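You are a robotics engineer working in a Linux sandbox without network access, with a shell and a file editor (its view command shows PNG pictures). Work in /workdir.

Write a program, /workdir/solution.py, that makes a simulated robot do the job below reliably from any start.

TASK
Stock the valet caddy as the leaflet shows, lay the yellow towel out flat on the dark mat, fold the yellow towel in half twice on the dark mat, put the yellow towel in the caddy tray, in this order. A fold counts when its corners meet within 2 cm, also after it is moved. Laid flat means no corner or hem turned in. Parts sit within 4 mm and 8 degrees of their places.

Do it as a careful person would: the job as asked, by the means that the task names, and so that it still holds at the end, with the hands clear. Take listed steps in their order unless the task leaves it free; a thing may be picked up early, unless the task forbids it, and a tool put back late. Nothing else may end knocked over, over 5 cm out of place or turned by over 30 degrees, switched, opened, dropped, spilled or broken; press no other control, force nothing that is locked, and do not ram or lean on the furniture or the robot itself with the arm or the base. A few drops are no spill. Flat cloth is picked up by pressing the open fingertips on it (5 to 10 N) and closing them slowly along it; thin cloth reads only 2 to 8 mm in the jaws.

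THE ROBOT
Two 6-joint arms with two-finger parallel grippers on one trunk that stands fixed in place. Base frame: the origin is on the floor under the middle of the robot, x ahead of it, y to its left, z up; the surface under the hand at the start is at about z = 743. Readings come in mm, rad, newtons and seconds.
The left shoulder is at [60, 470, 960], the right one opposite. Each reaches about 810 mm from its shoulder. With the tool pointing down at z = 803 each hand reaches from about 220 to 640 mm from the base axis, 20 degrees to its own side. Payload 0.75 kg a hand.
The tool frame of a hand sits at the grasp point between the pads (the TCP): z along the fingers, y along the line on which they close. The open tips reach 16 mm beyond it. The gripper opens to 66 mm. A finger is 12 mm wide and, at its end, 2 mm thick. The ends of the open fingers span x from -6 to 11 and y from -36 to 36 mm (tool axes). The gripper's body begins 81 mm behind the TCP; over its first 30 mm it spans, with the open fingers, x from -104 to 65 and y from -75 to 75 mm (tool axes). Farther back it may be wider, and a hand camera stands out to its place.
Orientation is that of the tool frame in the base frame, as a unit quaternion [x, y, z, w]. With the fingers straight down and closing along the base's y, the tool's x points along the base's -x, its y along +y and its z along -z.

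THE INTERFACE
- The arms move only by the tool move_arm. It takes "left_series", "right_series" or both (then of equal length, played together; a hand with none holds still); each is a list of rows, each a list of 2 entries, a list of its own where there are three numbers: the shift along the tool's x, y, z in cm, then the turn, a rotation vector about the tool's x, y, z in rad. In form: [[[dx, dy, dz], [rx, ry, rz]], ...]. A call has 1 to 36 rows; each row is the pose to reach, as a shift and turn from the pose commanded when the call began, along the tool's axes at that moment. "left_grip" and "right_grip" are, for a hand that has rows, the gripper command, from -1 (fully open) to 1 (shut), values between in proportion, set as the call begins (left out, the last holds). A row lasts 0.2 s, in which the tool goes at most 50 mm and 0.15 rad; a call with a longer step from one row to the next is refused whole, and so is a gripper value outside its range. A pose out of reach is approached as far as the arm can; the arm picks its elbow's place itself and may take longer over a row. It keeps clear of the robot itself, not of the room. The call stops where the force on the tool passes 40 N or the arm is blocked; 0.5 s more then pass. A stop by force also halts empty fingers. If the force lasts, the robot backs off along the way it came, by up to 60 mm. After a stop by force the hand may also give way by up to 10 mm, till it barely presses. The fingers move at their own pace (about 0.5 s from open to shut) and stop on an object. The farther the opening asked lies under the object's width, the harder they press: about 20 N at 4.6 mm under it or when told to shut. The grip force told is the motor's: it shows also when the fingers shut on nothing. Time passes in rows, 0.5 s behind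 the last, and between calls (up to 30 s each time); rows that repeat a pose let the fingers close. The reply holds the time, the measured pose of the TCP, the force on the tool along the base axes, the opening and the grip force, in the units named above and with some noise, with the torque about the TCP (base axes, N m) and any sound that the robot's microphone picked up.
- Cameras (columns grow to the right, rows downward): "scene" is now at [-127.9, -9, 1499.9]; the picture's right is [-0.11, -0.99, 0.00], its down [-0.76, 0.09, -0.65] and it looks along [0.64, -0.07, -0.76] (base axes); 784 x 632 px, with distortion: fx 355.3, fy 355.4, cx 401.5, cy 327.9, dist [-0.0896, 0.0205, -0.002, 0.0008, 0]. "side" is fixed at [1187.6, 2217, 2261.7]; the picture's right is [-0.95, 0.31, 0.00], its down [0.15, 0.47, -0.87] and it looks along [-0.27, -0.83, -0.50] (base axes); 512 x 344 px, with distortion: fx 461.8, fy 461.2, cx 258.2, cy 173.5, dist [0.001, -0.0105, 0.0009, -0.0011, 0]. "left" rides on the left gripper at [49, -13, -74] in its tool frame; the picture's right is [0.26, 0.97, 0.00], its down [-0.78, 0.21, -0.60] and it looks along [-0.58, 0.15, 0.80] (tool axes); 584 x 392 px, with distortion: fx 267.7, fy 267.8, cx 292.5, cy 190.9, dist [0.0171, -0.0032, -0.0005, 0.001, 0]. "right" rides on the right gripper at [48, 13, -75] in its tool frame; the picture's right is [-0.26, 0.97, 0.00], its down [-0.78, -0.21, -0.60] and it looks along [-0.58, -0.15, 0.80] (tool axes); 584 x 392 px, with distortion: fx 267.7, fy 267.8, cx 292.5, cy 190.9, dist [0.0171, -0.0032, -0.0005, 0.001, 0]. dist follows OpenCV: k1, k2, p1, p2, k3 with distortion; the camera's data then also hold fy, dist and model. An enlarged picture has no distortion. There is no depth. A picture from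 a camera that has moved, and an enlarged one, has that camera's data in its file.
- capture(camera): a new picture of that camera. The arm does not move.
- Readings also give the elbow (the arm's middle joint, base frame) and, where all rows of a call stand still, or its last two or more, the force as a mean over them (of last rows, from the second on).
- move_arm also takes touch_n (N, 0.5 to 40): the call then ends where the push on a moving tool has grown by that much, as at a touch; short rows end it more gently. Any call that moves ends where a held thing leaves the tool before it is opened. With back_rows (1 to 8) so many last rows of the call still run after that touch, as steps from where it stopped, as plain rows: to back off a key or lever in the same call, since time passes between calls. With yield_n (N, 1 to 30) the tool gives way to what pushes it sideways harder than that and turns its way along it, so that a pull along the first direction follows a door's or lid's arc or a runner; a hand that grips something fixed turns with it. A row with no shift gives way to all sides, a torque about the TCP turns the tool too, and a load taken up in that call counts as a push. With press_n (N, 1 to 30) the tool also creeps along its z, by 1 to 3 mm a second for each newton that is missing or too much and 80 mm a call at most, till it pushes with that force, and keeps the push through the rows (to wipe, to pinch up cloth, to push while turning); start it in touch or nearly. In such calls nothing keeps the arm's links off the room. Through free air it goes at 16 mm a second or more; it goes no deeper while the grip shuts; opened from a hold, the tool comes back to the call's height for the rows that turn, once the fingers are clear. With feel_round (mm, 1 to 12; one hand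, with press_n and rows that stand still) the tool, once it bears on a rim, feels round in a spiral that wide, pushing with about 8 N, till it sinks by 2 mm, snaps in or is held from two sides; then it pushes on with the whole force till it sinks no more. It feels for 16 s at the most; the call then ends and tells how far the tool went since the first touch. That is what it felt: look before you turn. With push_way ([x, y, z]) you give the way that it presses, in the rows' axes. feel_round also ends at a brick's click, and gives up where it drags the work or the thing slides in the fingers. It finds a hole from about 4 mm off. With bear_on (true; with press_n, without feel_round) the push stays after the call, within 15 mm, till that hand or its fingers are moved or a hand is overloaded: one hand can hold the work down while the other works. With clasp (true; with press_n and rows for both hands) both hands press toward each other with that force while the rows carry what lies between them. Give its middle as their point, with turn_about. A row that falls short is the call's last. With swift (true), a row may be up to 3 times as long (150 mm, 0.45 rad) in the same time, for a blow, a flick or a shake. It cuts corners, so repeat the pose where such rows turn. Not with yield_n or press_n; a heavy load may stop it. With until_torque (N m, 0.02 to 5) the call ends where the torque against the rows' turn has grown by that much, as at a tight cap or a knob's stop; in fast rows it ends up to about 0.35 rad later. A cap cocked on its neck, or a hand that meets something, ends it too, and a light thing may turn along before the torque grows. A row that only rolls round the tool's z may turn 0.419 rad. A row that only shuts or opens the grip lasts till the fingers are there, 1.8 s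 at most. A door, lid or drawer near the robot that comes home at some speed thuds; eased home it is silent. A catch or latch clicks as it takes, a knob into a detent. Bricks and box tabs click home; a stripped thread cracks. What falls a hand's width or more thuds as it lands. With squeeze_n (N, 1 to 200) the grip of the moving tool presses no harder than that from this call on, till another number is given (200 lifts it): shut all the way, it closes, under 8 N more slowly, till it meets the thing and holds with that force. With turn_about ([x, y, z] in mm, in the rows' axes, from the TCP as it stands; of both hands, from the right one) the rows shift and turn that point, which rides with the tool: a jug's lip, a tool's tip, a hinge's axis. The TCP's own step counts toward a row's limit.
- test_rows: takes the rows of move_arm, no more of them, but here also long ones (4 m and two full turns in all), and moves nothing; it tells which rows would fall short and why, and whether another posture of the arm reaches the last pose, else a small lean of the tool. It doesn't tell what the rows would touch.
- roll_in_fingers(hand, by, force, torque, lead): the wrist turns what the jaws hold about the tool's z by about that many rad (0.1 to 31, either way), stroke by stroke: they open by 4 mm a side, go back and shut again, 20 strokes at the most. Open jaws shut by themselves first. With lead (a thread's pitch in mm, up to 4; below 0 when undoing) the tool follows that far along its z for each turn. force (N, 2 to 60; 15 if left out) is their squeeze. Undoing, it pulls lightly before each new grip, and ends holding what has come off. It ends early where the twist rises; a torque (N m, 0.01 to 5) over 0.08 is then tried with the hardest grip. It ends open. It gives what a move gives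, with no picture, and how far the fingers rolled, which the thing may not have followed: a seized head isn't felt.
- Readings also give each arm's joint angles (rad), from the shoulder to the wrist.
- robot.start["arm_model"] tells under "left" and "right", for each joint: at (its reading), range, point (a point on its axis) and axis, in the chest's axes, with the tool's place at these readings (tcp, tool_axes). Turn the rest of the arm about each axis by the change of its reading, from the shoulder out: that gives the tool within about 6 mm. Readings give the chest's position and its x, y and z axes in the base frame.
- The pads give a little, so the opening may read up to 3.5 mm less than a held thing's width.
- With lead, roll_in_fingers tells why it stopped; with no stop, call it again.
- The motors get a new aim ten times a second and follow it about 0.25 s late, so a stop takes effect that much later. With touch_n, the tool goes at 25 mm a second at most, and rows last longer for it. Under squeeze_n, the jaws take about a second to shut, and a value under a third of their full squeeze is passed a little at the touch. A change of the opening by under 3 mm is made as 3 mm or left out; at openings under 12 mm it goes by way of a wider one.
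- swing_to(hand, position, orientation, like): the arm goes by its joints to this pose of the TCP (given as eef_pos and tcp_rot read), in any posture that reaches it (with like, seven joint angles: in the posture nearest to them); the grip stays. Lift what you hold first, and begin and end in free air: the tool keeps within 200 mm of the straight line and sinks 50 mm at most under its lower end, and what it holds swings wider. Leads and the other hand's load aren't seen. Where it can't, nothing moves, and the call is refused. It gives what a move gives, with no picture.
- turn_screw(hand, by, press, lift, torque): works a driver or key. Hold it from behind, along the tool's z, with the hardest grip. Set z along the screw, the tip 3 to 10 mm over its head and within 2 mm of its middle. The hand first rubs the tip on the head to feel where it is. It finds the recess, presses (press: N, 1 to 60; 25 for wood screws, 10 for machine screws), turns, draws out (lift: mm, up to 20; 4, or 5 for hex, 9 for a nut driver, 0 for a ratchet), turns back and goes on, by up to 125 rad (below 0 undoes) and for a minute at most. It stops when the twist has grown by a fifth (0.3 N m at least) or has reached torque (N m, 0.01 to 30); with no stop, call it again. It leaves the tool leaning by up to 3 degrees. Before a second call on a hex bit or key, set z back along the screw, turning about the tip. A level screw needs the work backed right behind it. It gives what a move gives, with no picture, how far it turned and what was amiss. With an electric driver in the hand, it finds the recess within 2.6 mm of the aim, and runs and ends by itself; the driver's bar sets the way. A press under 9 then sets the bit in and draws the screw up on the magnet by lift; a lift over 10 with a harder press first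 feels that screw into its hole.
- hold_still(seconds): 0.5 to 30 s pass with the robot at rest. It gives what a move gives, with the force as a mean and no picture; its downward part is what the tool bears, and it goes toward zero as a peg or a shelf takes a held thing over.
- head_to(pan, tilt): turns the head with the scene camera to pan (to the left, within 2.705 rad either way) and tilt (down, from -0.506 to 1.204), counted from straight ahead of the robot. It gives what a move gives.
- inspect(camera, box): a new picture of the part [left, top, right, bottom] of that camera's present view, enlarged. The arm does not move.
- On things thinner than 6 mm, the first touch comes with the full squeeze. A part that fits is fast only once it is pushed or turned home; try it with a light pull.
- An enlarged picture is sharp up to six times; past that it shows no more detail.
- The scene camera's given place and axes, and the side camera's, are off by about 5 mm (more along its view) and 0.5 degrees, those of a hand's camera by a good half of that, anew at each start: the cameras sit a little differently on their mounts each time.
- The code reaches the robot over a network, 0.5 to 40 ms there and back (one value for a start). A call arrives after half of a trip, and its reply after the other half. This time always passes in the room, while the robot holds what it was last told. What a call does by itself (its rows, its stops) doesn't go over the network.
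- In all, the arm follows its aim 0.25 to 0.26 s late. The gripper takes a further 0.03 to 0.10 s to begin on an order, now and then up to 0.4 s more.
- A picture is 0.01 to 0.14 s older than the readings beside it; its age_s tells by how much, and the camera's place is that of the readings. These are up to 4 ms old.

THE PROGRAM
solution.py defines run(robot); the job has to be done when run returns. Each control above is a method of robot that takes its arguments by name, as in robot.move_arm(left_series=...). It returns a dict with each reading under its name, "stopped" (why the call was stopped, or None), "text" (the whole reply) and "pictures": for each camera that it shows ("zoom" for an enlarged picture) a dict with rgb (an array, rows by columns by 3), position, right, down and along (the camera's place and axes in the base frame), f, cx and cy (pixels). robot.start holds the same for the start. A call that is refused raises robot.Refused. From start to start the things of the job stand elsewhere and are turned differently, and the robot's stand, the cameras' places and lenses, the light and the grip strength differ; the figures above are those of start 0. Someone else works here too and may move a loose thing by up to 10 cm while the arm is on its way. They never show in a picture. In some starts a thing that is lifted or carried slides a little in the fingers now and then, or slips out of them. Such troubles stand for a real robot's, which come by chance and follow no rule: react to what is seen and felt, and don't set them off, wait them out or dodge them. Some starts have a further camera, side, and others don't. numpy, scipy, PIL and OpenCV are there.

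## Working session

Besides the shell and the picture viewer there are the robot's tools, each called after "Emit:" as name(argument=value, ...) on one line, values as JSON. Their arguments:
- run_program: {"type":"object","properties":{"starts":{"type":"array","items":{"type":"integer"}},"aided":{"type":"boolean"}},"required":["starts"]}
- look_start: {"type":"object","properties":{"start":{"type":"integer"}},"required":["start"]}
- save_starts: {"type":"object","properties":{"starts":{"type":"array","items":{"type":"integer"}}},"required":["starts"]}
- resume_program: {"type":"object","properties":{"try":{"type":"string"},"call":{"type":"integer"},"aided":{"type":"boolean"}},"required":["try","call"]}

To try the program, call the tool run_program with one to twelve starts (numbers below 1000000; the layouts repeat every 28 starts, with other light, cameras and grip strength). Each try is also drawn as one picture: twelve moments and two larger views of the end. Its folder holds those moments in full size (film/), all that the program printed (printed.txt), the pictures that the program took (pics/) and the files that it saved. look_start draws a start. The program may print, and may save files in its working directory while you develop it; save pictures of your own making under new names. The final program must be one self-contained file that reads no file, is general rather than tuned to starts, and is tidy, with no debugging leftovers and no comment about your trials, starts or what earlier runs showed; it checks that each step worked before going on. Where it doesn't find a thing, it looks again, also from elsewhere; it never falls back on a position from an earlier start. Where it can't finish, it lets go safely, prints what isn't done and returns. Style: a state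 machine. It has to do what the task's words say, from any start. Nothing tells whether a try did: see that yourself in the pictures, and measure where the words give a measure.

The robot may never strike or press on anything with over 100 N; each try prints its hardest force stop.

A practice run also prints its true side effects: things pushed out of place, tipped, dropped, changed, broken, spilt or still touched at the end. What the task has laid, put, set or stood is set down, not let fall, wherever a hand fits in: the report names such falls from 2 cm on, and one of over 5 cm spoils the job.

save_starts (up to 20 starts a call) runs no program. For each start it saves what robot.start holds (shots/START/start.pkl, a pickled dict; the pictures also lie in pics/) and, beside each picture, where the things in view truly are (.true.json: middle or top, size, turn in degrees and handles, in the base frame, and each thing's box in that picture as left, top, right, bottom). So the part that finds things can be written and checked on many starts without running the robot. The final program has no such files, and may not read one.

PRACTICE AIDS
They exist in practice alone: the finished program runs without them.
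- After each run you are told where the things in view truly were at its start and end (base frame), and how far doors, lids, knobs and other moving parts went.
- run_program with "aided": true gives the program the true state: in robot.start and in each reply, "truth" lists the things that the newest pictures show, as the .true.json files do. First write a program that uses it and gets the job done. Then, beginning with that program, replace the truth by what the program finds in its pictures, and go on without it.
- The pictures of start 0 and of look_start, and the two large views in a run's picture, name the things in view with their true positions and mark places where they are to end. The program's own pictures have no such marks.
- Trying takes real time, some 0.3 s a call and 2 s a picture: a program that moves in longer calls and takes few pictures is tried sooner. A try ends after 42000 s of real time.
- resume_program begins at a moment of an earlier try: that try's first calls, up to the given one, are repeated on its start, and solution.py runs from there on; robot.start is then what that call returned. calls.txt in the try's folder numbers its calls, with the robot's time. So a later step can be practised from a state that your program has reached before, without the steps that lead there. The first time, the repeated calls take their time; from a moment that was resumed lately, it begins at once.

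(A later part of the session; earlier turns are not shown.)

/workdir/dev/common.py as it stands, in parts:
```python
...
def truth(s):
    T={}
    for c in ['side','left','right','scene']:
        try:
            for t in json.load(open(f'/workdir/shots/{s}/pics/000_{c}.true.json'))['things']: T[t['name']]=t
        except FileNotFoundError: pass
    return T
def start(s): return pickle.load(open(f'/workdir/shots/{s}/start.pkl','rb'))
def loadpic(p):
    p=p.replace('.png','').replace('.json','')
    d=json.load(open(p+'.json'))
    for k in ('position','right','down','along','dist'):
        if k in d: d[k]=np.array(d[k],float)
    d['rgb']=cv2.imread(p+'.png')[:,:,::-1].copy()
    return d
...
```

```bash
cd /workdir; cat > src/00_head.py <<'EOF'
"""Stocks the valet caddy, then spreads, folds and stows the yellow towel."""
import itertools
import math
from dataclasses import dataclass, field, replace

import cv2
import numpy as np
from scipy import ndimage
from scipy.optimize import least_squares, linear_sum_assignment
from scipy.spatial.transform import Rotation

# Lengths are in mm and angles in rad, in the robot's base frame unless noted.
UP = np.array([0.0, 0.0, 1.0])
MAT_Z = 743.0
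BENCH_Z = 740.0
MAT_HALF = np.array([200.0, 210.0])
DECK_X, DECK_Z = 170.0, 835.0       # front edge and top of the robot's own deck
TIP = 16.0                          # the fingertips reach this far beyond the TCP
FULL_OPENING = 66.0
TRAVEL_Z = 1010.0                   # a held bottle clears the standing ones


class Trouble(Exception):
    """A step did not work out; the state machine decides what to do about it."""


EOF
cat > src/10_geometry.py <<'EOF'
# ---------------------------------------------------------------- geometry

def turned(vector):
    """The rotation matrix of a rotation vector."""
    return cv2.Rodrigues(np.asarray(vector, float))[0]


def turn_of(matrix):
    """The rotation vector of a rotation matrix."""
    return Rotation.from_matrix(matrix).as_rotvec()


def length(vector):
    return np.linalg.norm(vector, axis=-1)


def unit(vector):
    vector = np.asarray(vector, float)
    return vector / (length(vector)[..., None] + 1e-9)


def wrap(angle):
    return (angle + math.pi) % (2 * math.pi) - math.pi


def bearing(vector):
    return math.atan2(vector[1], vector[0])


def heading(angle):
    return np.stack([np.cos(angle), np.sin(angle)], -1)


def across(vector):
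    """A plane vector turned a quarter turn to the left."""
    vector = np.asarray(vector, float)
    return np.stack([-vector[..., 1], vector[..., 0]], -1)


def at(xy, z):
    """Plane points raised to the height z."""
    xy = np.asarray(xy, float)[..., :2]
    return np.concatenate([xy, np.broadcast_to(z, xy.shape[:-1])[..., None]], -1)


@dataclass
class Frame:
    """A position and heading on the bench."""
    origin: np.ndarray
    yaw: float

    def world(self, local):
        local = np.asarray(local, float)
        x = heading(self.yaw)
        return self.origin + local[..., :1] * x + local[..., 1:2] * across(x)

    def local(self, world):
        x = heading(self.yaw)
        offset = np.asarray(world, float)[..., :2] - self.origin
        return np.stack([offset @ x, offset @ across(x)], -1)


@dataclass
class Place:
    """A tool pose: the TCP, the heading the hand camera looks in when the fingers point
    down, and the lean of the fingers from the vertical (direction times angle)."""
    point: np.ndarray
    yaw: float
    lean: np.ndarray = field(default_factory=lambda: np.zeros(2))

    @property
    def axes(self):
        tilt = turned([self.lean[1], -self.lean[0], 0.0])
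        return tilt @ turned(self.yaw * UP) @ np.diag([-1.0, 1.0, -1.0])

    @property
    def tip(self):
        return self.point + TIP * self.axes[:, 2]

    def world(self, local):
        return self.point + np.asarray(local, float) @ self.axes.T

    def local(self, world):
        return (np.asarray(world, float) - self.point) @ self.axes

    def shifted(self, shift):
        return replace(self, point=self.point + shift)

    def at_height(self, z):
        return replace(self, point=at(self.point, z))

    def with_tip(self, tip):
        return self.shifted(tip - self.tip)

    def toward(self, other, share):
        return Place(self.point + share * (other.point - self.point),
                     self.yaw + share * (other.yaw - self.yaw),
                     self.lean + share * (other.lean - self.lean))


class View:
    """A picture with the place and lens of the camera that took it."""

    def __init__(self, picture):
        self.rgb = np.ascontiguousarray(picture["rgb"])
        self.origin = np.array(picture["position"], float)
        u, _, v = np.linalg.svd(np.array([picture["right"], picture["down"], picture["along"]]))
        self.axes = (u @ v).T
        self.lens = np.array([[picture["f"], 0, picture["cx"]],
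                              [0, picture.get("fy", picture["f"]), picture["cy"]], [0, 0, 1.0]])
        self.distortion = np.array(picture.get("dist", np.zeros(5)), float)
        self.size = np.array(self.rgb.shape[1::-1])
        self.free = np.ones(self.rgb.shape[:2], bool)       # not hidden by the fingers

    def project(self, points):
        local = (np.asarray(points, float) - self.origin) @ self.axes
        depth = np.maximum(local[..., 2], 1e-3)
        x, y = local[..., 0] / depth, local[..., 1] / depth
        square = np.minimum(x * x + y * y, 4.0)
        k1, k2, p1, p2, k3 = self.distortion
        gain = 1 + square * (k1 + square * (k2 + square * k3))
        x, y = np.clip(x, -9, 9), np.clip(y, -9, 9)
        u = x * gain + 2 * p1 * x * y + p2 * (square + 2 * x * x)
        v = y * gain + 2 * p2 * x * y + p1 * (square + 2 * y * y)
        return np.stack([u, v], -1) * self.lens.diagonal()[:2] + self.lens[:2, 2]

    def sight(self, pixels):
        """The directions of pixels in the camera's own axes."""
        pixels = np.asarray(pixels, float)
        flat = cv2.undistortPoints(pixels.reshape(-1, 1, 2), self.lens, self.distortion)
        return at(flat.reshape(pixels.shape), 1.0)

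    def on_level(self, pixels, z):
        rays = self.sight(pixels) @ self.axes.T
        return self.origin + rays * ((z - self.origin[2]) / np.minimum(rays[..., 2:], -1e-3))

    def sample(self, image, points, outside=0.0):
        return pick(image, self.project(points), outside)

    def sees(self, points):
        return self.sample(self.free.astype(np.float32), points) > 0.99


def pick(image, pixels, outside=0.0):
    """The values of an image at fractional pixels."""
    image = np.asarray(image, np.float32)
    flat = np.asarray(pixels, np.float32).reshape(-1, 2)
    count = len(flat)
    grid = np.resize(flat, (count // 1024 + 1, 1024, 2)) if count else np.zeros((1, 1, 2), np.float32)
    values = cv2.remap(image, grid, None, cv2.INTER_LINEAR, borderValue=(outside,) * 4)
    return values.reshape(-1, *image.shape[2:])[:count].reshape(pixels.shape[:-1] + image.shape[2:])


def blurred(image, sigma):
    return cv2.GaussianBlur(np.asarray(image, np.float32), (0, 0), sigma)


def disc(radius):
    return cv2.getStructuringElement(cv2.MORPH_ELLIPSE, (2 * int(radius) + 1,) * 2)


def grown(mask, radius):
    return cv2.dilate(mask.astype(np.uint8), disc(radius)) > 0


def shrunk(mask, radius):
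    return cv2.erode(mask.astype(np.uint8), disc(radius)) > 0


EOF
cat > src/20_arm.py <<'EOF'
# ---------------------------------------------------------------- the arms

class Arm:
    """One arm's kinematics, with its calibrated joint offsets and its joints' friction."""

    JOINTS = [0, 1, 3, 4, 5, 6]
    LAG_RISING = np.array([3.0, 10.0, 8.0, 3.0, 2.0, 4.0]) / 1000
    LAG_FALLING = np.array([-3.0, -25.0, -6.0, -3.0, -9.0, -4.0]) / 1000
    LOWEST = np.array([-2.0, -1.2, 0.33, -1.5, 0.2, -2.9])
    HIGHEST = np.array([2.0, 1.15, 2.7, 1.5, 2.1, 2.9])

    def __init__(self, name, start):
        model, chest = start["arm_model"][name], np.array(start["chest position"])
        self.name = name
        self.side = 1.0 if name == "left" else -1.0
        self.home = np.array(model["at"])[self.JOINTS]
        self.home_axes = unit(np.array(model["axis"])[self.JOINTS])
        self.home_points = np.array(model["point"])[self.JOINTS] + chest
        self.home_tcp = np.array(model["tcp"]) + chest
        self.home_tool = Rotation.from_matrix(np.array(model["tool_axes"]).T).as_matrix()
        self.shoulder = self.home_points[1]
        self.offsets = np.zeros(6)      # true joint angles less the readings
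        self.mount = np.zeros(6)        # the camera's shift and turn on its mount
        self.lag = np.zeros(6)          # commanded joint angles less the readings
        self.holding = False
        self.read(start)

    def read(self, reply):
        rough = np.array(reply[self.name + "_joint angles"])[self.JOINTS]
        self.told_point = np.array(reply[self.name + "_eef_pos"])
        self.told_axes = Rotation.from_quat(reply[self.name + "_tcp_rot"]).as_matrix()
        self.joints = self.refine(self.told_point, self.told_axes, rough)[0]
        self.width = reply[self.name + "_width"]
        self.force = np.array(reply[self.name + "_contact_force"])

    def forward(self, joints):
        """The TCP, the tool's axes and the Jacobian at these joint angles."""
        turn, shift = np.eye(3), np.zeros(3)
        axes, points = [], []
        for axis, point, angle in zip(self.home_axes, self.home_points, joints - self.home):
            axes.append(turn @ axis)
            points.append(turn @ point + shift)
            turn = turn @ turned(axis * angle)
            shift = points[-1] - turn @ point
        tcp = turn @ self.home_tcp + shift
        jacobian = np.hstack([np.cross(axes, tcp - np.array(points)), axes]).T
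        return tcp, turn @ self.home_tool, jacobian

    def refine(self, point, axes, joints):
        for _ in range(20):
            tcp, tool, jacobian = self.forward(joints)
            error = np.r_[point - tcp, turn_of(axes @ tool.T)]
            if length(error[:3]) < 0.05 and length(error[3:]) < 2e-4:
                return joints, True
            step = np.linalg.lstsq(jacobian, error, rcond=None)[0]
            joints = joints + step * min(1.0, 0.5 / np.abs(step).max())
        return joints, False

    def azimuth(self, point):
        return bearing(point[:2] - self.shoulder[:2])

    def solve(self, place, slack=0.0):
        """The joint readings that truly put the tool at a place; None if it is out of reach."""
        axes = place.axes
        wrist = place.point - length(self.home_tcp - self.home_points[4]) * axes[:, 2]
        if length(wrist - self.shoulder) > length(np.diff(self.home_points[[1, 2, 4]], axis=0)).sum():
            return None
        azimuth = self.azimuth(wrist)
        seed = np.array([-self.side * azimuth, 0.3, 1.3, 0.0, 1.2, self.side * (place.yaw - azimuth)])
        joints, found = self.refine(place.point, axes, seed)
        joints = joints - self.offsets
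        within = np.all(joints > self.LOWEST - slack) and np.all(joints < self.HIGHEST + slack)
        return joints if found and within else None

    def reaches(self, *places):
        return all(self.solve(place) is not None for place in places)

    @property
    def place(self):
        """Where the tool truly is."""
        tcp, axes, _ = self.forward(self.joints + self.offsets)
        lean = unit(axes[:2, 2]) * math.acos(np.clip(-axes[2, 2], -1, 1))
        upright = turned([-lean[1], lean[0], 0.0]) @ axes
        near = self.side * (self.joints[5] + self.joints[3] - self.joints[0])
        return Place(tcp, near + wrap(bearing(-upright[:, 0]) - near), lean)

    def lag_after(self, lag, step):
        """The friction's lag once the joints have been asked to turn by a step."""
        share = np.clip(np.abs(step) / 0.003, 0, 1)
        return lag + share * (np.where(step > 0, self.LAG_RISING, self.LAG_FALLING) - lag)

    def camera(self, joints, eye, offsets, mount):
        """The true origin and axes of the hand camera; eye is its told place on the tool."""
        tcp, axes, _ = self.forward(joints + offsets)
        return tcp + axes @ (eye[0] + mount[:3]), axes @ turned(mount[3:]) @ eye[1]

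    def eye(self, view):
        return self.told_axes.T @ (view.origin - self.told_point), self.told_axes.T @ view.axes

    def finger_outlines(self):
        """For each finger, points in the tool's axes whose hull encloses it."""
        half = self.width / 2
        shape = np.array([[x, y, z] for z, xs, ys in FINGER_SECTIONS for x in xs for y in ys])
        return [(shape + [0, half, 0]) * [1, side, 1] for side in (1, -1)]

    def leaning(self, point, yaw=None, most=0.7, spare=12.0):
        """The most upright place, leaning away from the shoulder, that reaches a point."""
        way = unit(point[:2] - self.shoulder[:2])
        for angle in np.arange(0.0, most + 0.01, 0.05):
            place = Place(np.array(point, float), bearing(way) if yaw is None else yaw, way * angle)
            if self.reaches(place.shifted(at(way * spare, spare))):
                return place
        raise Trouble(f"the {self.name} hand does not reach {np.round(point)}")


# A finger's cross sections in the tool's axes: z, its extent in x, and in y beyond the pad.
FINGER_SECTIONS = [(17.0, (-7.0, 7.0), (0.0, 3.0)),
                   (-45.0, (-17.0, 17.0), (0.0, 36.0))]


class Rig:
    """The robot's controls in terms of true places."""

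    def __init__(self, robot):
        self.robot = robot
        self.left, self.right = self.arms = [Arm(name, robot.start) for name in ("left", "right")]

    def other(self, arm):
        return self.right if arm is self.left else self.left

    def _read(self, reply):
        for arm in self.arms:
            arm.read(reply)
        return reply

    def wait(self, seconds):
        self._read(self.robot.hold_still(seconds=seconds))

    @staticmethod
    def _steps(paths, speed):
        """The paths cut into rows, with the same number of rows for each arm."""
        steps = {arm: [] for arm in paths}
        starts = {arm: arm.place for arm in paths}
        for goals in zip(*paths.values()):
            goals = dict(zip(paths, goals))
            count = max(max(length(goal.point - starts[arm].point),
                            330 * length(turn_of(goal.axes @ starts[arm].axes.T)),
                            330 * abs(goal.yaw - starts[arm].yaw))
                        for arm, goal in goals.items()) / (0.2 * speed)
            count = max(1, math.ceil(count))
            for arm, goal in goals.items():
                steps[arm] += [starts[arm].toward(goal, (i + 1) / count) for i in range(count)]
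            starts = goals
        return steps

    def move(self, paths, speed=200.0, opening=None, pause=0, **options):
        """Takes each arm through its places (mm a second); returns why it stopped, or None."""
        paths = {arm: path if isinstance(path, list) else [path] for arm, path in paths.items()}
        plans = {}
        for arm, steps in self._steps(paths, speed).items():
            plans[arm] = [arm.solve(step, slack=0.1) for step in steps + steps[-1:] * pause]
            if any(joints is None for joints in plans[arm]):
                raise Trouble(f"a way is out of the {arm.name} hand's reach")
        count = len(next(iter(plans.values())))
        for first in range(0, count, 36):
            call = dict(options)
            lags = {}
            for arm, plan in plans.items():
                call[arm.name + "_series"], lags[arm] = self._rows(arm, plan[first:first + 36])
            stopped = self._call(call, plans, opening)
            for arm, lag in lags.items():
                arm.lag = lag * (0.0 if stopped else 1.0)
            if stopped:
                return stopped
        return None

    @staticmethod
    def _rows(arm, plan):
        """Rows that lead the joints by their friction's lag, and the lag at their end."""
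        origin, axes, _ = arm.forward(arm.joints + arm.lag)
        rows, lag, last = [], arm.lag, arm.joints
        shift, turn = np.zeros(3), np.eye(3)
        for joints in plan:
            lag, last = arm.lag_after(lag, joints - last), joints
            tcp, tool, _ = arm.forward(joints + lag)
            step, swing = axes.T @ (tcp - origin) - shift, turn_of(turn.T @ axes.T @ tool)
            share = 1 / max(1.0, length(step) / 49, length(swing) / 0.147)
            shift, turn = shift + share * step, turn @ turned(share * swing)
            rows.append([(shift / 10).tolist(), turn_of(turn).tolist()])
        return rows, lag

    def _call(self, call, arms, opening):
        if opening is not None:
            for arm in arms:
                call[arm.name + "_grip"] = float(np.clip(1 - 2 * opening / FULL_OPENING, -1, 1))
        try:
            reply = self._read(self.robot.move_arm(**call))
        except self.robot.Refused as refusal:
            raise Trouble(f"a move was refused: {refusal}") from None
        return reply["stopped"] or ("out of reach" if "out of reach" in reply["text"] else None)

    def stay(self, arms, rows=1, opening=None, **options):
        """Rows that stand still, to work the fingers or to press."""
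        call = {arm.name + "_series": [[[0, 0, 0], [0, 0, 0]]] * rows for arm in arms}
        return self._call({**call, **options}, arms, opening)

    def go(self, paths, **options):
        """A move that has to reach its end."""
        stopped = self.move(paths, **options)
        if stopped:
            raise Trouble(f"a move ended early: {stopped}")

    def travel(self, arm, goal, height=TRAVEL_Z, **options):
        """Goes up, over and down to a place."""
        here = arm.place
        path = [goal]
        if goal.point[2] < height - 5:
            path.insert(0, arm.within_reach(goal.at_height(height)))
        if here.point[2] < height - 15:
            path.insert(0, arm.within_reach(here.at_height(height)))
        self.go({arm: path}, **options)

    def rest(self, arm):
        """Draws a hand back to its own side, out of the other's way."""
        goal = Place(at(arm.shoulder[:2] + [270.0, 0.0], TRAVEL_Z + 40), 0.0)
        if length(arm.place.point - goal.point) > 60:
            self.travel(arm, goal)

    def _true_view(self, arm, picture):
        view = View(picture)
        view.joints, view.eye = arm.joints, arm.eye(view)
        view.origin, view.axes = arm.camera(arm.joints, view.eye, arm.offsets, arm.mount)
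        hidden = np.zeros(view.free.shape, np.uint8)
        for outline in arm.finger_outlines():
            pixels = view.project(arm.place.world(outline)).clip(-5000, 5000)
            cv2.fillConvexPoly(hidden, cv2.convexHull(pixels.round().astype(np.int32)), 1)
        view.free = ~grown(hidden, 0.02 * view.lens[0, 0])
        return view

    def look(self, arm):
        return self._true_view(arm, self.robot.capture(camera=arm.name)["pictures"][arm.name])

    def enlarge(self, arm, view, points, margin=0.0):
        """An enlarged picture of the part of a present view that holds the points."""
        pixels = view.project(points).reshape(-1, 2)
        low = np.clip(pixels.min(0) - margin, 0, view.size - 12)
        high = np.clip(pixels.max(0) + margin, low + 10, view.size - 1)
        reply = self.robot.inspect(camera=arm.name, box=[int(v) for v in (*low, *high)])
        return self._true_view(arm, reply["pictures"]["zoom"])


EOF
python3 - <<'EOF'
s=open('/workdir/src/20_arm.py').read()
s=s.replace('''        raise Trouble(f"the {self.name} hand does not reach {np.round(point)}")
''','''        raise Trouble(f"the {self.name} hand does not reach {np.round(point)}")

    def within_reach(self, place):
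        """A place in free air, leaning further outward if that is needed to reach it."""
        way = unit(place.point[:2] - self.shoulder[:2])
        for angle in np.arange(0.0, 1.2, 0.05):
            leant = replace(place, lean=place.lean + way * angle)
            if self.reaches(leant, leant.shifted(at(way * 8, 0.0))):
                return leant
        raise Trouble(f"the {self.name} hand does not reach {np.round(place.point)}")
''')
open('/workdir/src/20_arm.py','w').write(s)
EOF
cat > src/30_calibration.py <<'EOF'
# ---------------------------------------------------------------- calibration on the mat

def mat_edge_pixels(view):
    """Pixels where dark grey meets the bench's beige, each with a step to its light side."""
    colour = blurred(view.rgb, 1.2)
    light = colour.mean(2)
    slope = np.dstack(np.gradient(light)[::-1])
    steep = length(slope)
    rows, columns = np.nonzero((steep > 0.07 * light + 2) & view.free)
    pixels, normal = np.c_[columns, rows].astype(float), unit(slope[rows, columns])
    before, here, after = (pick(steep, pixels + k * normal) for k in (-1, 0, 1))
    crest = (here > before) & (here >= after)
    pixels += normal * ((before - after) / np.minimum(2 * (before - 2 * here + after), -1e-3))[:, None]
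    for reach in (4, 6):
        dark, bright = pick(colour, pixels - reach * normal), pick(colour, pixels + reach * normal) + 1
        ratio = dark / bright
        crest &= (ratio.mean(1) > 0.2) & (ratio.mean(1) < 0.62)
        crest &= (ratio[:, 2] > 1.08 * ratio[:, 0]) & (ratio[:, 2] < 1.9 * ratio[:, 0])
        crest &= (ratio[:, 1] > 0.97 * ratio[:, 0]) & (ratio[:, 1] < ratio[:, 2])
        crest &= bright[:, 0] > 1.02 * bright[:, 2]
    return pixels[crest], normal[crest]


def mat_edge_points(view):
    """Those pixels laid on the mat's level, with their outward normals there."""
    pixels, normal = mat_edge_pixels(view)
    if len(pixels) == 0:
        return pixels, pixels, pixels
    points = view.on_level(pixels, MAT_Z)
    along = unit((view.on_level(pixels + across(normal), MAT_Z) - points)[:, :2])
    near = length(points - view.origin) < 3.0 * (view.origin[2] - MAT_Z)
    return pixels[near], points[near, :2], across(along)[near]


def rough_mat(views):
    """The mat's middle by a vote of the edges seen; None if too little of it shows."""
    found = [mat_edge_points(view)[1:] for view in views]
    points, normals = (np.vstack(part) for part in zip(*found))
    middle = []
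    for axis, (low, high) in enumerate([(DECK_X + 130, 700), (-350, 350)]):
        square = np.abs(normals[:, axis]) > 0.9
        votes = points[square, axis] - np.sign(normals[square, axis]) * MAT_HALF[axis]
        counts, bins = np.histogram(votes, np.arange(low, high, 5.0))
        counts = ndimage.gaussian_filter1d(counts.astype(float), 5, mode="constant") * 12
        if counts.max() < 40:
            return None
        middle.append(bins[counts.argmax()])
    return Frame(np.array(middle), 0.0)


def calibrate(rig, mat, shots):
    """Fits both arms' joint offsets and camera mounts, and the mat's place, to the mat's
    edges in the shots (pairs of arm and view). Returns the mat and the misfit in pixels."""
    spread = np.r_[np.tile([.015, .015, .02, .05, .05, .05, 3, 3, 4, .005, .005, .005], 2), 200, 200, .1]
    guess = np.r_[np.zeros(24), mat.origin, mat.yaw]
    sides = np.array([[1.0, 0.0], [0.0, 1.0], [-1.0, 0.0], [0.0, -1.0]])

    def unpack(values, arm):
        part = values[12 * rig.arms.index(arm):][:12]
        return part[:6], part[6:], Frame(values[24:26], values[26])

    def misfits(values, matches):
        errors = []
        for (arm, view), (sights, side) in zip(shots, matches):
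            offsets, mount, frame = unpack(values, arm)
            origin, axes = arm.camera(view.joints, view.eye, offsets, mount)
            outward = frame.world(sides) - frame.origin
            facing = ((origin[:2] - frame.world(sides * MAT_HALF)) * outward).sum(1) > 0
            edges = at(frame.world(sides * MAT_HALF), np.where(facing, BENCH_Z, MAT_Z))
            planes = unit(np.cross(at(across(outward), 0.0), edges - origin)) @ axes
            errors.append((sights * planes[side]).sum(1) * view.lens[0, 0])
        return np.concatenate(errors)

    values = guess.copy()
    for gate, scale in ((110, 20.0), (50, 6.0), (18, 2.0), (6, 0.6)):
        matches = []
        for arm, view in shots:
            offsets, mount, frame = unpack(values, arm)
            view.origin, view.axes = arm.camera(view.joints, view.eye, offsets, mount)
            pixels, points, normals = mat_edge_points(view)
            local = frame.local(points)
            fit = frame.local(frame.origin + normals) @ sides.T
            side = fit.argmax(1)
            beyond = ((local - (sides * MAT_HALF)[side]) * sides[side]).sum(1)
            keep = (fit.max(1, initial=0) > 0.9) & (np.abs(beyond) < gate)
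            keep &= np.all(np.abs(local) < MAT_HALF + gate, 1)
            sights = unit(view.sight(pixels[keep])) if keep.any() else np.zeros((0, 3))
            matches.append((sights[::3], side[keep][::3]))

        def cost(trial):
            errors = misfits(trial, matches) / scale
            return np.r_[0.4 * np.sign(errors) * np.sqrt(np.log1p(errors ** 2)), (trial - guess) / spread]

        values = least_squares(cost, values, x_scale=spread, max_nfev=15).x
    for arm in rig.arms:
        arm.offsets, arm.mount, mat = unpack(values, arm)
    seen = {arm: sum(len(side) for (own, _), (_, side) in zip(shots, matches) if own is arm)
            for arm in rig.arms}
    if min(seen.values()) < 200:
        return mat, math.inf
    return mat, float(np.median(np.abs(misfits(values, matches))))


EOF
cat > dev/build.py <<'EOF'
"""build.py [exp.py|final]  -> /workdir/solution.py"""
import sys,glob,re
mode=sys.argv[1]
src=''.join(open(f).read() for f in sorted(glob.glob('/workdir/src/*.py')))
if mode=='final':
    src='\n'.join(l for l in src.split('\n') if not l.rstrip().endswith('# dev')).rstrip()+'\n'
else:
    src+='\n'+open('/workdir/dev/hooks.py').read()+'\n'+open(mode).read()
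compile(src,'solution.py','exec')
open('/workdir/solution.py','w').write(src)
EOF
cat > dev/hooks.py <<'EOF'
# ---- development hooks
import pickle as _pickle, time as _time, os as _os, traceback as _tb
class Dev:
    cur=None
    def __init__(s,robot):
        s._r=robot; s.start=robot.start; s.Refused=robot.Refused; s.n=0; s.t=robot.start.get('time',0); s.t0=_time.time()
        s.f=open('log.txt','w'); s.T={}; s.calls=open('calls.pkl','wb'); Dev.cur=s; s._note('start',{},robot.start); s.k=0; s.pics=[]
        _os.makedirs('dbg',exist_ok=True)
    def _note(s,name,kw,r):
        for t in r.get('truth') or []: s.T[t['name']]=t
        s.t=r.get('time',s.t)
        _pickle.dump((s.n,name,kw,{k:v for k,v in r.items() if k!='pictures'}),s.calls); s.calls.flush()
    def __getattr__(s,name):
        def call(**kw):
            s.n+=1; r=getattr(s._r,name)(**kw); s._note(name,kw,r)
            extra=[l for l in r['text'].split('\n') if any(w in l for w in ('stopped','reach','sound','heard','left the','slip','thud','click')) and 'as much as was asked' not in l]
            if extra and name!='test_rows': trace('   !',name,' | '.join(extra)[:260])
            return r
        return call
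def _fmt(a):
    if isinstance(a,np.ndarray): return str(np.round(a.astype(float),1 if np.abs(a).max(initial=0)>5 else 2).tolist()).replace(' ','')
    if isinstance(a,(float,np.floating)): return '%.2f'%a
    if isinstance(a,(list,tuple)): return '['+','.join(_fmt(x) for x in a)+']'
    return str(a)
def trace(*a):
    s=Dev.cur; print(f'[{s.n} {s.t:.0f}s {_time.time()-s.t0:.0f}r]',*[_fmt(x) for x in a],file=s.f,flush=True)
def keep(tag,obj=None,**kw):
    """saves views (as png + pickle) or other objects"""
    s=Dev.cur; s.k+=1; base=f'dbg/{s.k:03d}_{tag}'
    def pack(o):
        if isinstance(o,View):
            d=dict(o.__dict__); d['rgb']=cv2.imencode('.png',o.rgb)[1]; d['free']=cv2.imencode('.png',o.free.astype(np.uint8))[1]
            return ('View',{k:v for k,v in d.items() if k in('rgb','free','origin','axes','lens','distortion','size','joints','eye')})
        if isinstance(o,(Frame,Place)): return (type(o).__name__,dict(o.__dict__))
        if isinstance(o,Arm): return o.name
        if isinstance(o,(list,tuple)): return [pack(x) for x in o]
        if isinstance(o,dict): return {pack(k):pack(x) for k,x in o.items()}
        return o
    _pickle.dump(dict(obj=pack(obj),truth=dict(s.T),n=s.n,**pack(kw)),open(base+'.pkl','wb'))
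def refresh_truth():
    s=Dev.cur; s.capture(camera='scene'); return s.T
def snap(tag,c,h):
    """scene zoom for my own eyes"""
    s=Dev.cur; v=View(s.start['pictures']['scene']) if 'scene' in s.start['pictures'] else getattr(s,'_sv',None) if '_sv' in s.__dict__ else None
    if v is None: v=s._sv=View(s.capture(camera='scene')['pictures']['scene'])
    P=np.array([[c[0]+a*h[0],c[1]+b*h[1],c[2]+e*h[2]] for a in (-1,1) for b in (-1,1) for e in (-1,1)])
    uv=v.project(P); lo=np.maximum(uv.min(0),0); hi=np.minimum(uv.max(0),[783,631])
    z=View(s.inspect(camera='scene',box=[int(lo[0]),int(lo[1]),int(hi[0]),int(hi[1])])['pictures']['zoom']); keep(tag,z); return z
def guarded(fn):
    def run(robot):
        d=Dev(robot)
        try: fn(d)
        except Exception: trace('CRASH',_tb.format_exc()[-900:]); print('CRASH',_tb.format_exc()[-200:])
        trace('end')
    return run
EOF
cat > dev/lib.py <<'EOF'
"""offline access to the program's code and to kept data"""
import glob,pickle,sys,os,json
import numpy as np, cv2
sys.path.insert(0,'/workdir/dev')
from common import truth,start,loadpic,grid
np.set_printoptions(linewidth=200,suppress=True,precision=2)
def trace(*a): pass
def keep(*a,**k): pass
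for _f in sorted(glob.glob('/workdir/src/*.py')): exec(compile(open(_f).read(),_f,'exec'),globals())
def unpack(o):
    if isinstance(o,tuple) and len(o)==2 and isinstance(o[0],str):
        if o[0]=='View':
            v=View.__new__(View); v.__dict__.update(o[1]); v.rgb=cv2.imdecode(v.rgb,1); v.free=cv2.imdecode(v.free,0)>0; return v
        if o[0] in('Frame','Place'): return globals()[o[0]](**o[1])
    if isinstance(o,list): return [unpack(x) for x in o]
    if isinstance(o,dict): return {k:unpack(x) for k,x in o.items()}
    return o
def load(f): return unpack(pickle.load(open(f,'rb')))
def kept(run,tag): return [load(f) for f in sorted(glob.glob(f'{run}/dbg/*_{tag}.pkl'))]
def calls(run):
    out=[]; f=open(run+'/calls.pkl','rb')
    while True:
        try: out.append(pickle.load(f))
        except Exception: return out
def runs(n): return sorted(glob.glob(f'/workdir/runs/{n:03d}_*'),key=lambda r:int(r.split('start')[-1].split('_')[0]) if r.split('start')[-1].split('_')[0].isdigit() else 0)
class FakeRobot:
    def __init__(s,st): s.start=st
EOF
cat > dev/t_cal.py <<'EOF'
from lib import *
import time
bad=0
for s in sorted(int(x) for x in os.listdir('/workdir/shots')):
    st=start(s); m=rough_mat([View(st['pictures'][c]) for c in('scene','left','right')]); t=np.array(truth(s%28)['dark mat']['top'][:2])
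    if m is None or length(m.origin-t)>25: print(s,None if m is None else m.origin-t,end='; ')
print()
for run in ('runs/006_start6','runs/006_start1'):
    L=pickle.load(open(run+'/log.pkl','rb')); rig=Rig(FakeRobot(L[0]['read'])); F={h:sorted(glob.glob(f'{run}/pics/*_{h}.png'))[1:] for h in ('left','right')}; shots=[]
    for e in L:
        if e.get('tag')=='cal':
            h=e['kw']['camera']; arm=getattr(rig,h); arm.read(e['read']); shots.append((arm,rig._true_view(arm,loadpic(F[h].pop(0)))))
    t0=time.time(); mat,err=calibrate(rig,rough_mat([v for a,v in shots]),shots); print(mat,err,time.time()-t0)
    for a in rig.arms: print(np.degrees(a.offsets),a.mount[:3],np.degrees(a.mount[3:]))
ims=[]
for a,v in shots[::8]:
    im=v.rgb.copy(); im[~v.free,0]=120; p,_=mat_edge_pixels(v); im[p[:,1].round().astype(int).clip(0,391),p[:,0].round().astype(int).clip(0,583)]=(0,255,0); ims.append(im)
grid(ims,3,'view/a.png',(500,336))
EOF
python3 dev/t_cal.py
```

```text
18 [-70.   5.]; 118 [ 25. -20.]; 146 [ 35. -10.]; 
Frame(origin=array([434.59,  41.45]), yaw=np.float64(-0.0014231463526361843)) 0.1418411066436624 9.363512992858887
[ 0.11 -0.24  0.21 -0.47  0.2  -2.08] [0.16 2.51 1.24] [ 0.35 -0.07  0.  ]
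[-1.61 -0.31  0.34  4.55 -0.07 -1.65] [ 6.38  1.12 -1.63] [ 0.21 -0.2  -0.01]
Frame(origin=array([428.15, -49.3 ]), yaw=np.float64(0.028761013971125526)) 0.16770442009860723 14.951554298400879
[ 0.22 -0.96  1.03  0.17  3.86 -1.12] [3.34 4.99 2.13] [-1.    0.38 -0.03]
[ 1.98 -0.15  0.05 -0.97 -1.09  0.36] [-0.23  1.13 -1.93] [-0.12 -0.22 -0.  ]
```

View /workdir/view/a.png

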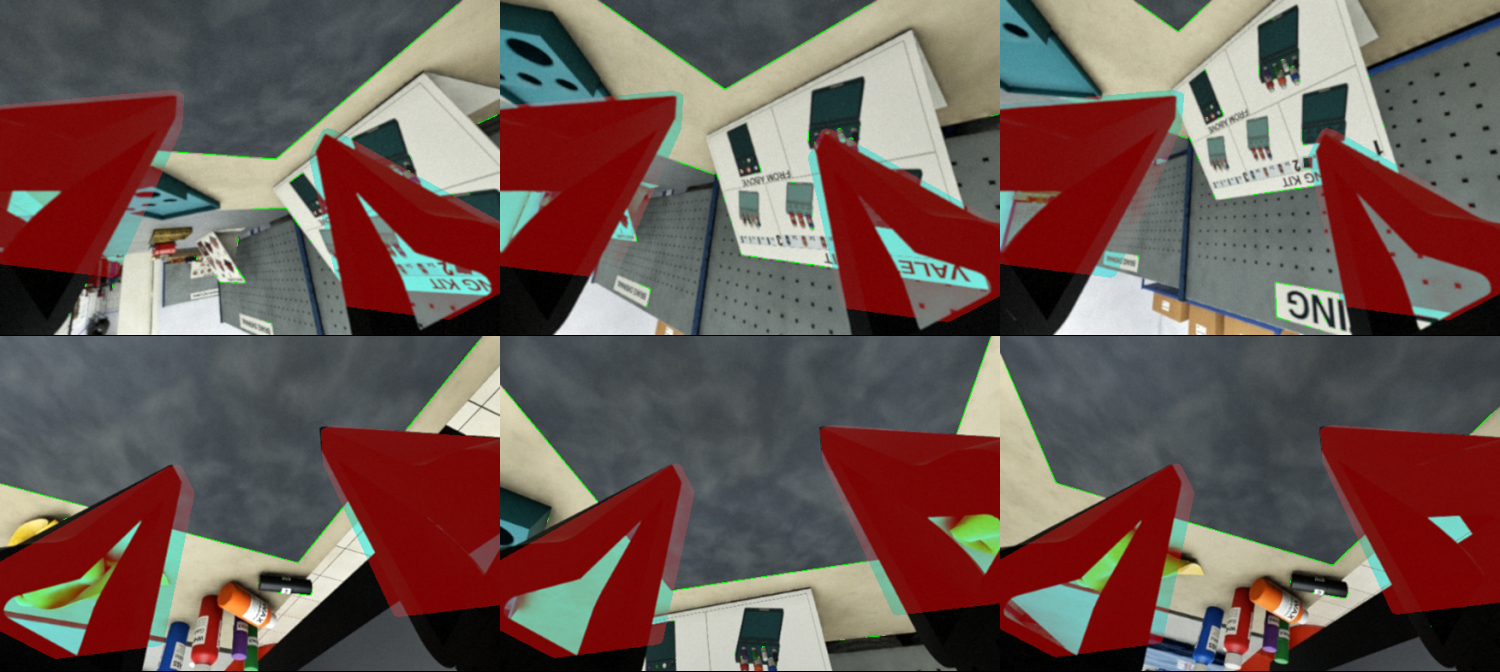

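```bash
cd /workdir; ls; ls src dev exp runs | head -100; wc -l src/* dev/*.py
```

```text
dev
exp
pics
runs
shots
solution.py
src
start0
view
dev:
__pycache__
align.py
build.py
common.py
explib.py
fitcal.py
hooks.py
lag.py
lag2.py
lib.py
stiff.py
t_cal.py

exp:

runs:
002_start1
004_start0
005_start1
005_start10
005_start2
005_start29
005_start3
005_start31
005_start4
005_start5
005_start6
005_start7
005_start8
005_start9
006_start1
006_start6
010_start1

src:
00_head.py
10_geometry.py
20_arm.py
30_calibration.py
   26 src/00_head.py
  169 src/10_geometry.py
  260 src/20_arm.py
  103 src/30_calibration.py
   61 dev/align.py
   10 dev/build.py
   68 dev/common.py
   67 dev/explib.py
   24 dev/fitcal.py
   55 dev/hooks.py
   25 dev/lag.py
    8 dev/lag2.py
   27 dev/lib.py
   13 dev/stiff.py
   18 dev/t_cal.py
  934 total
```

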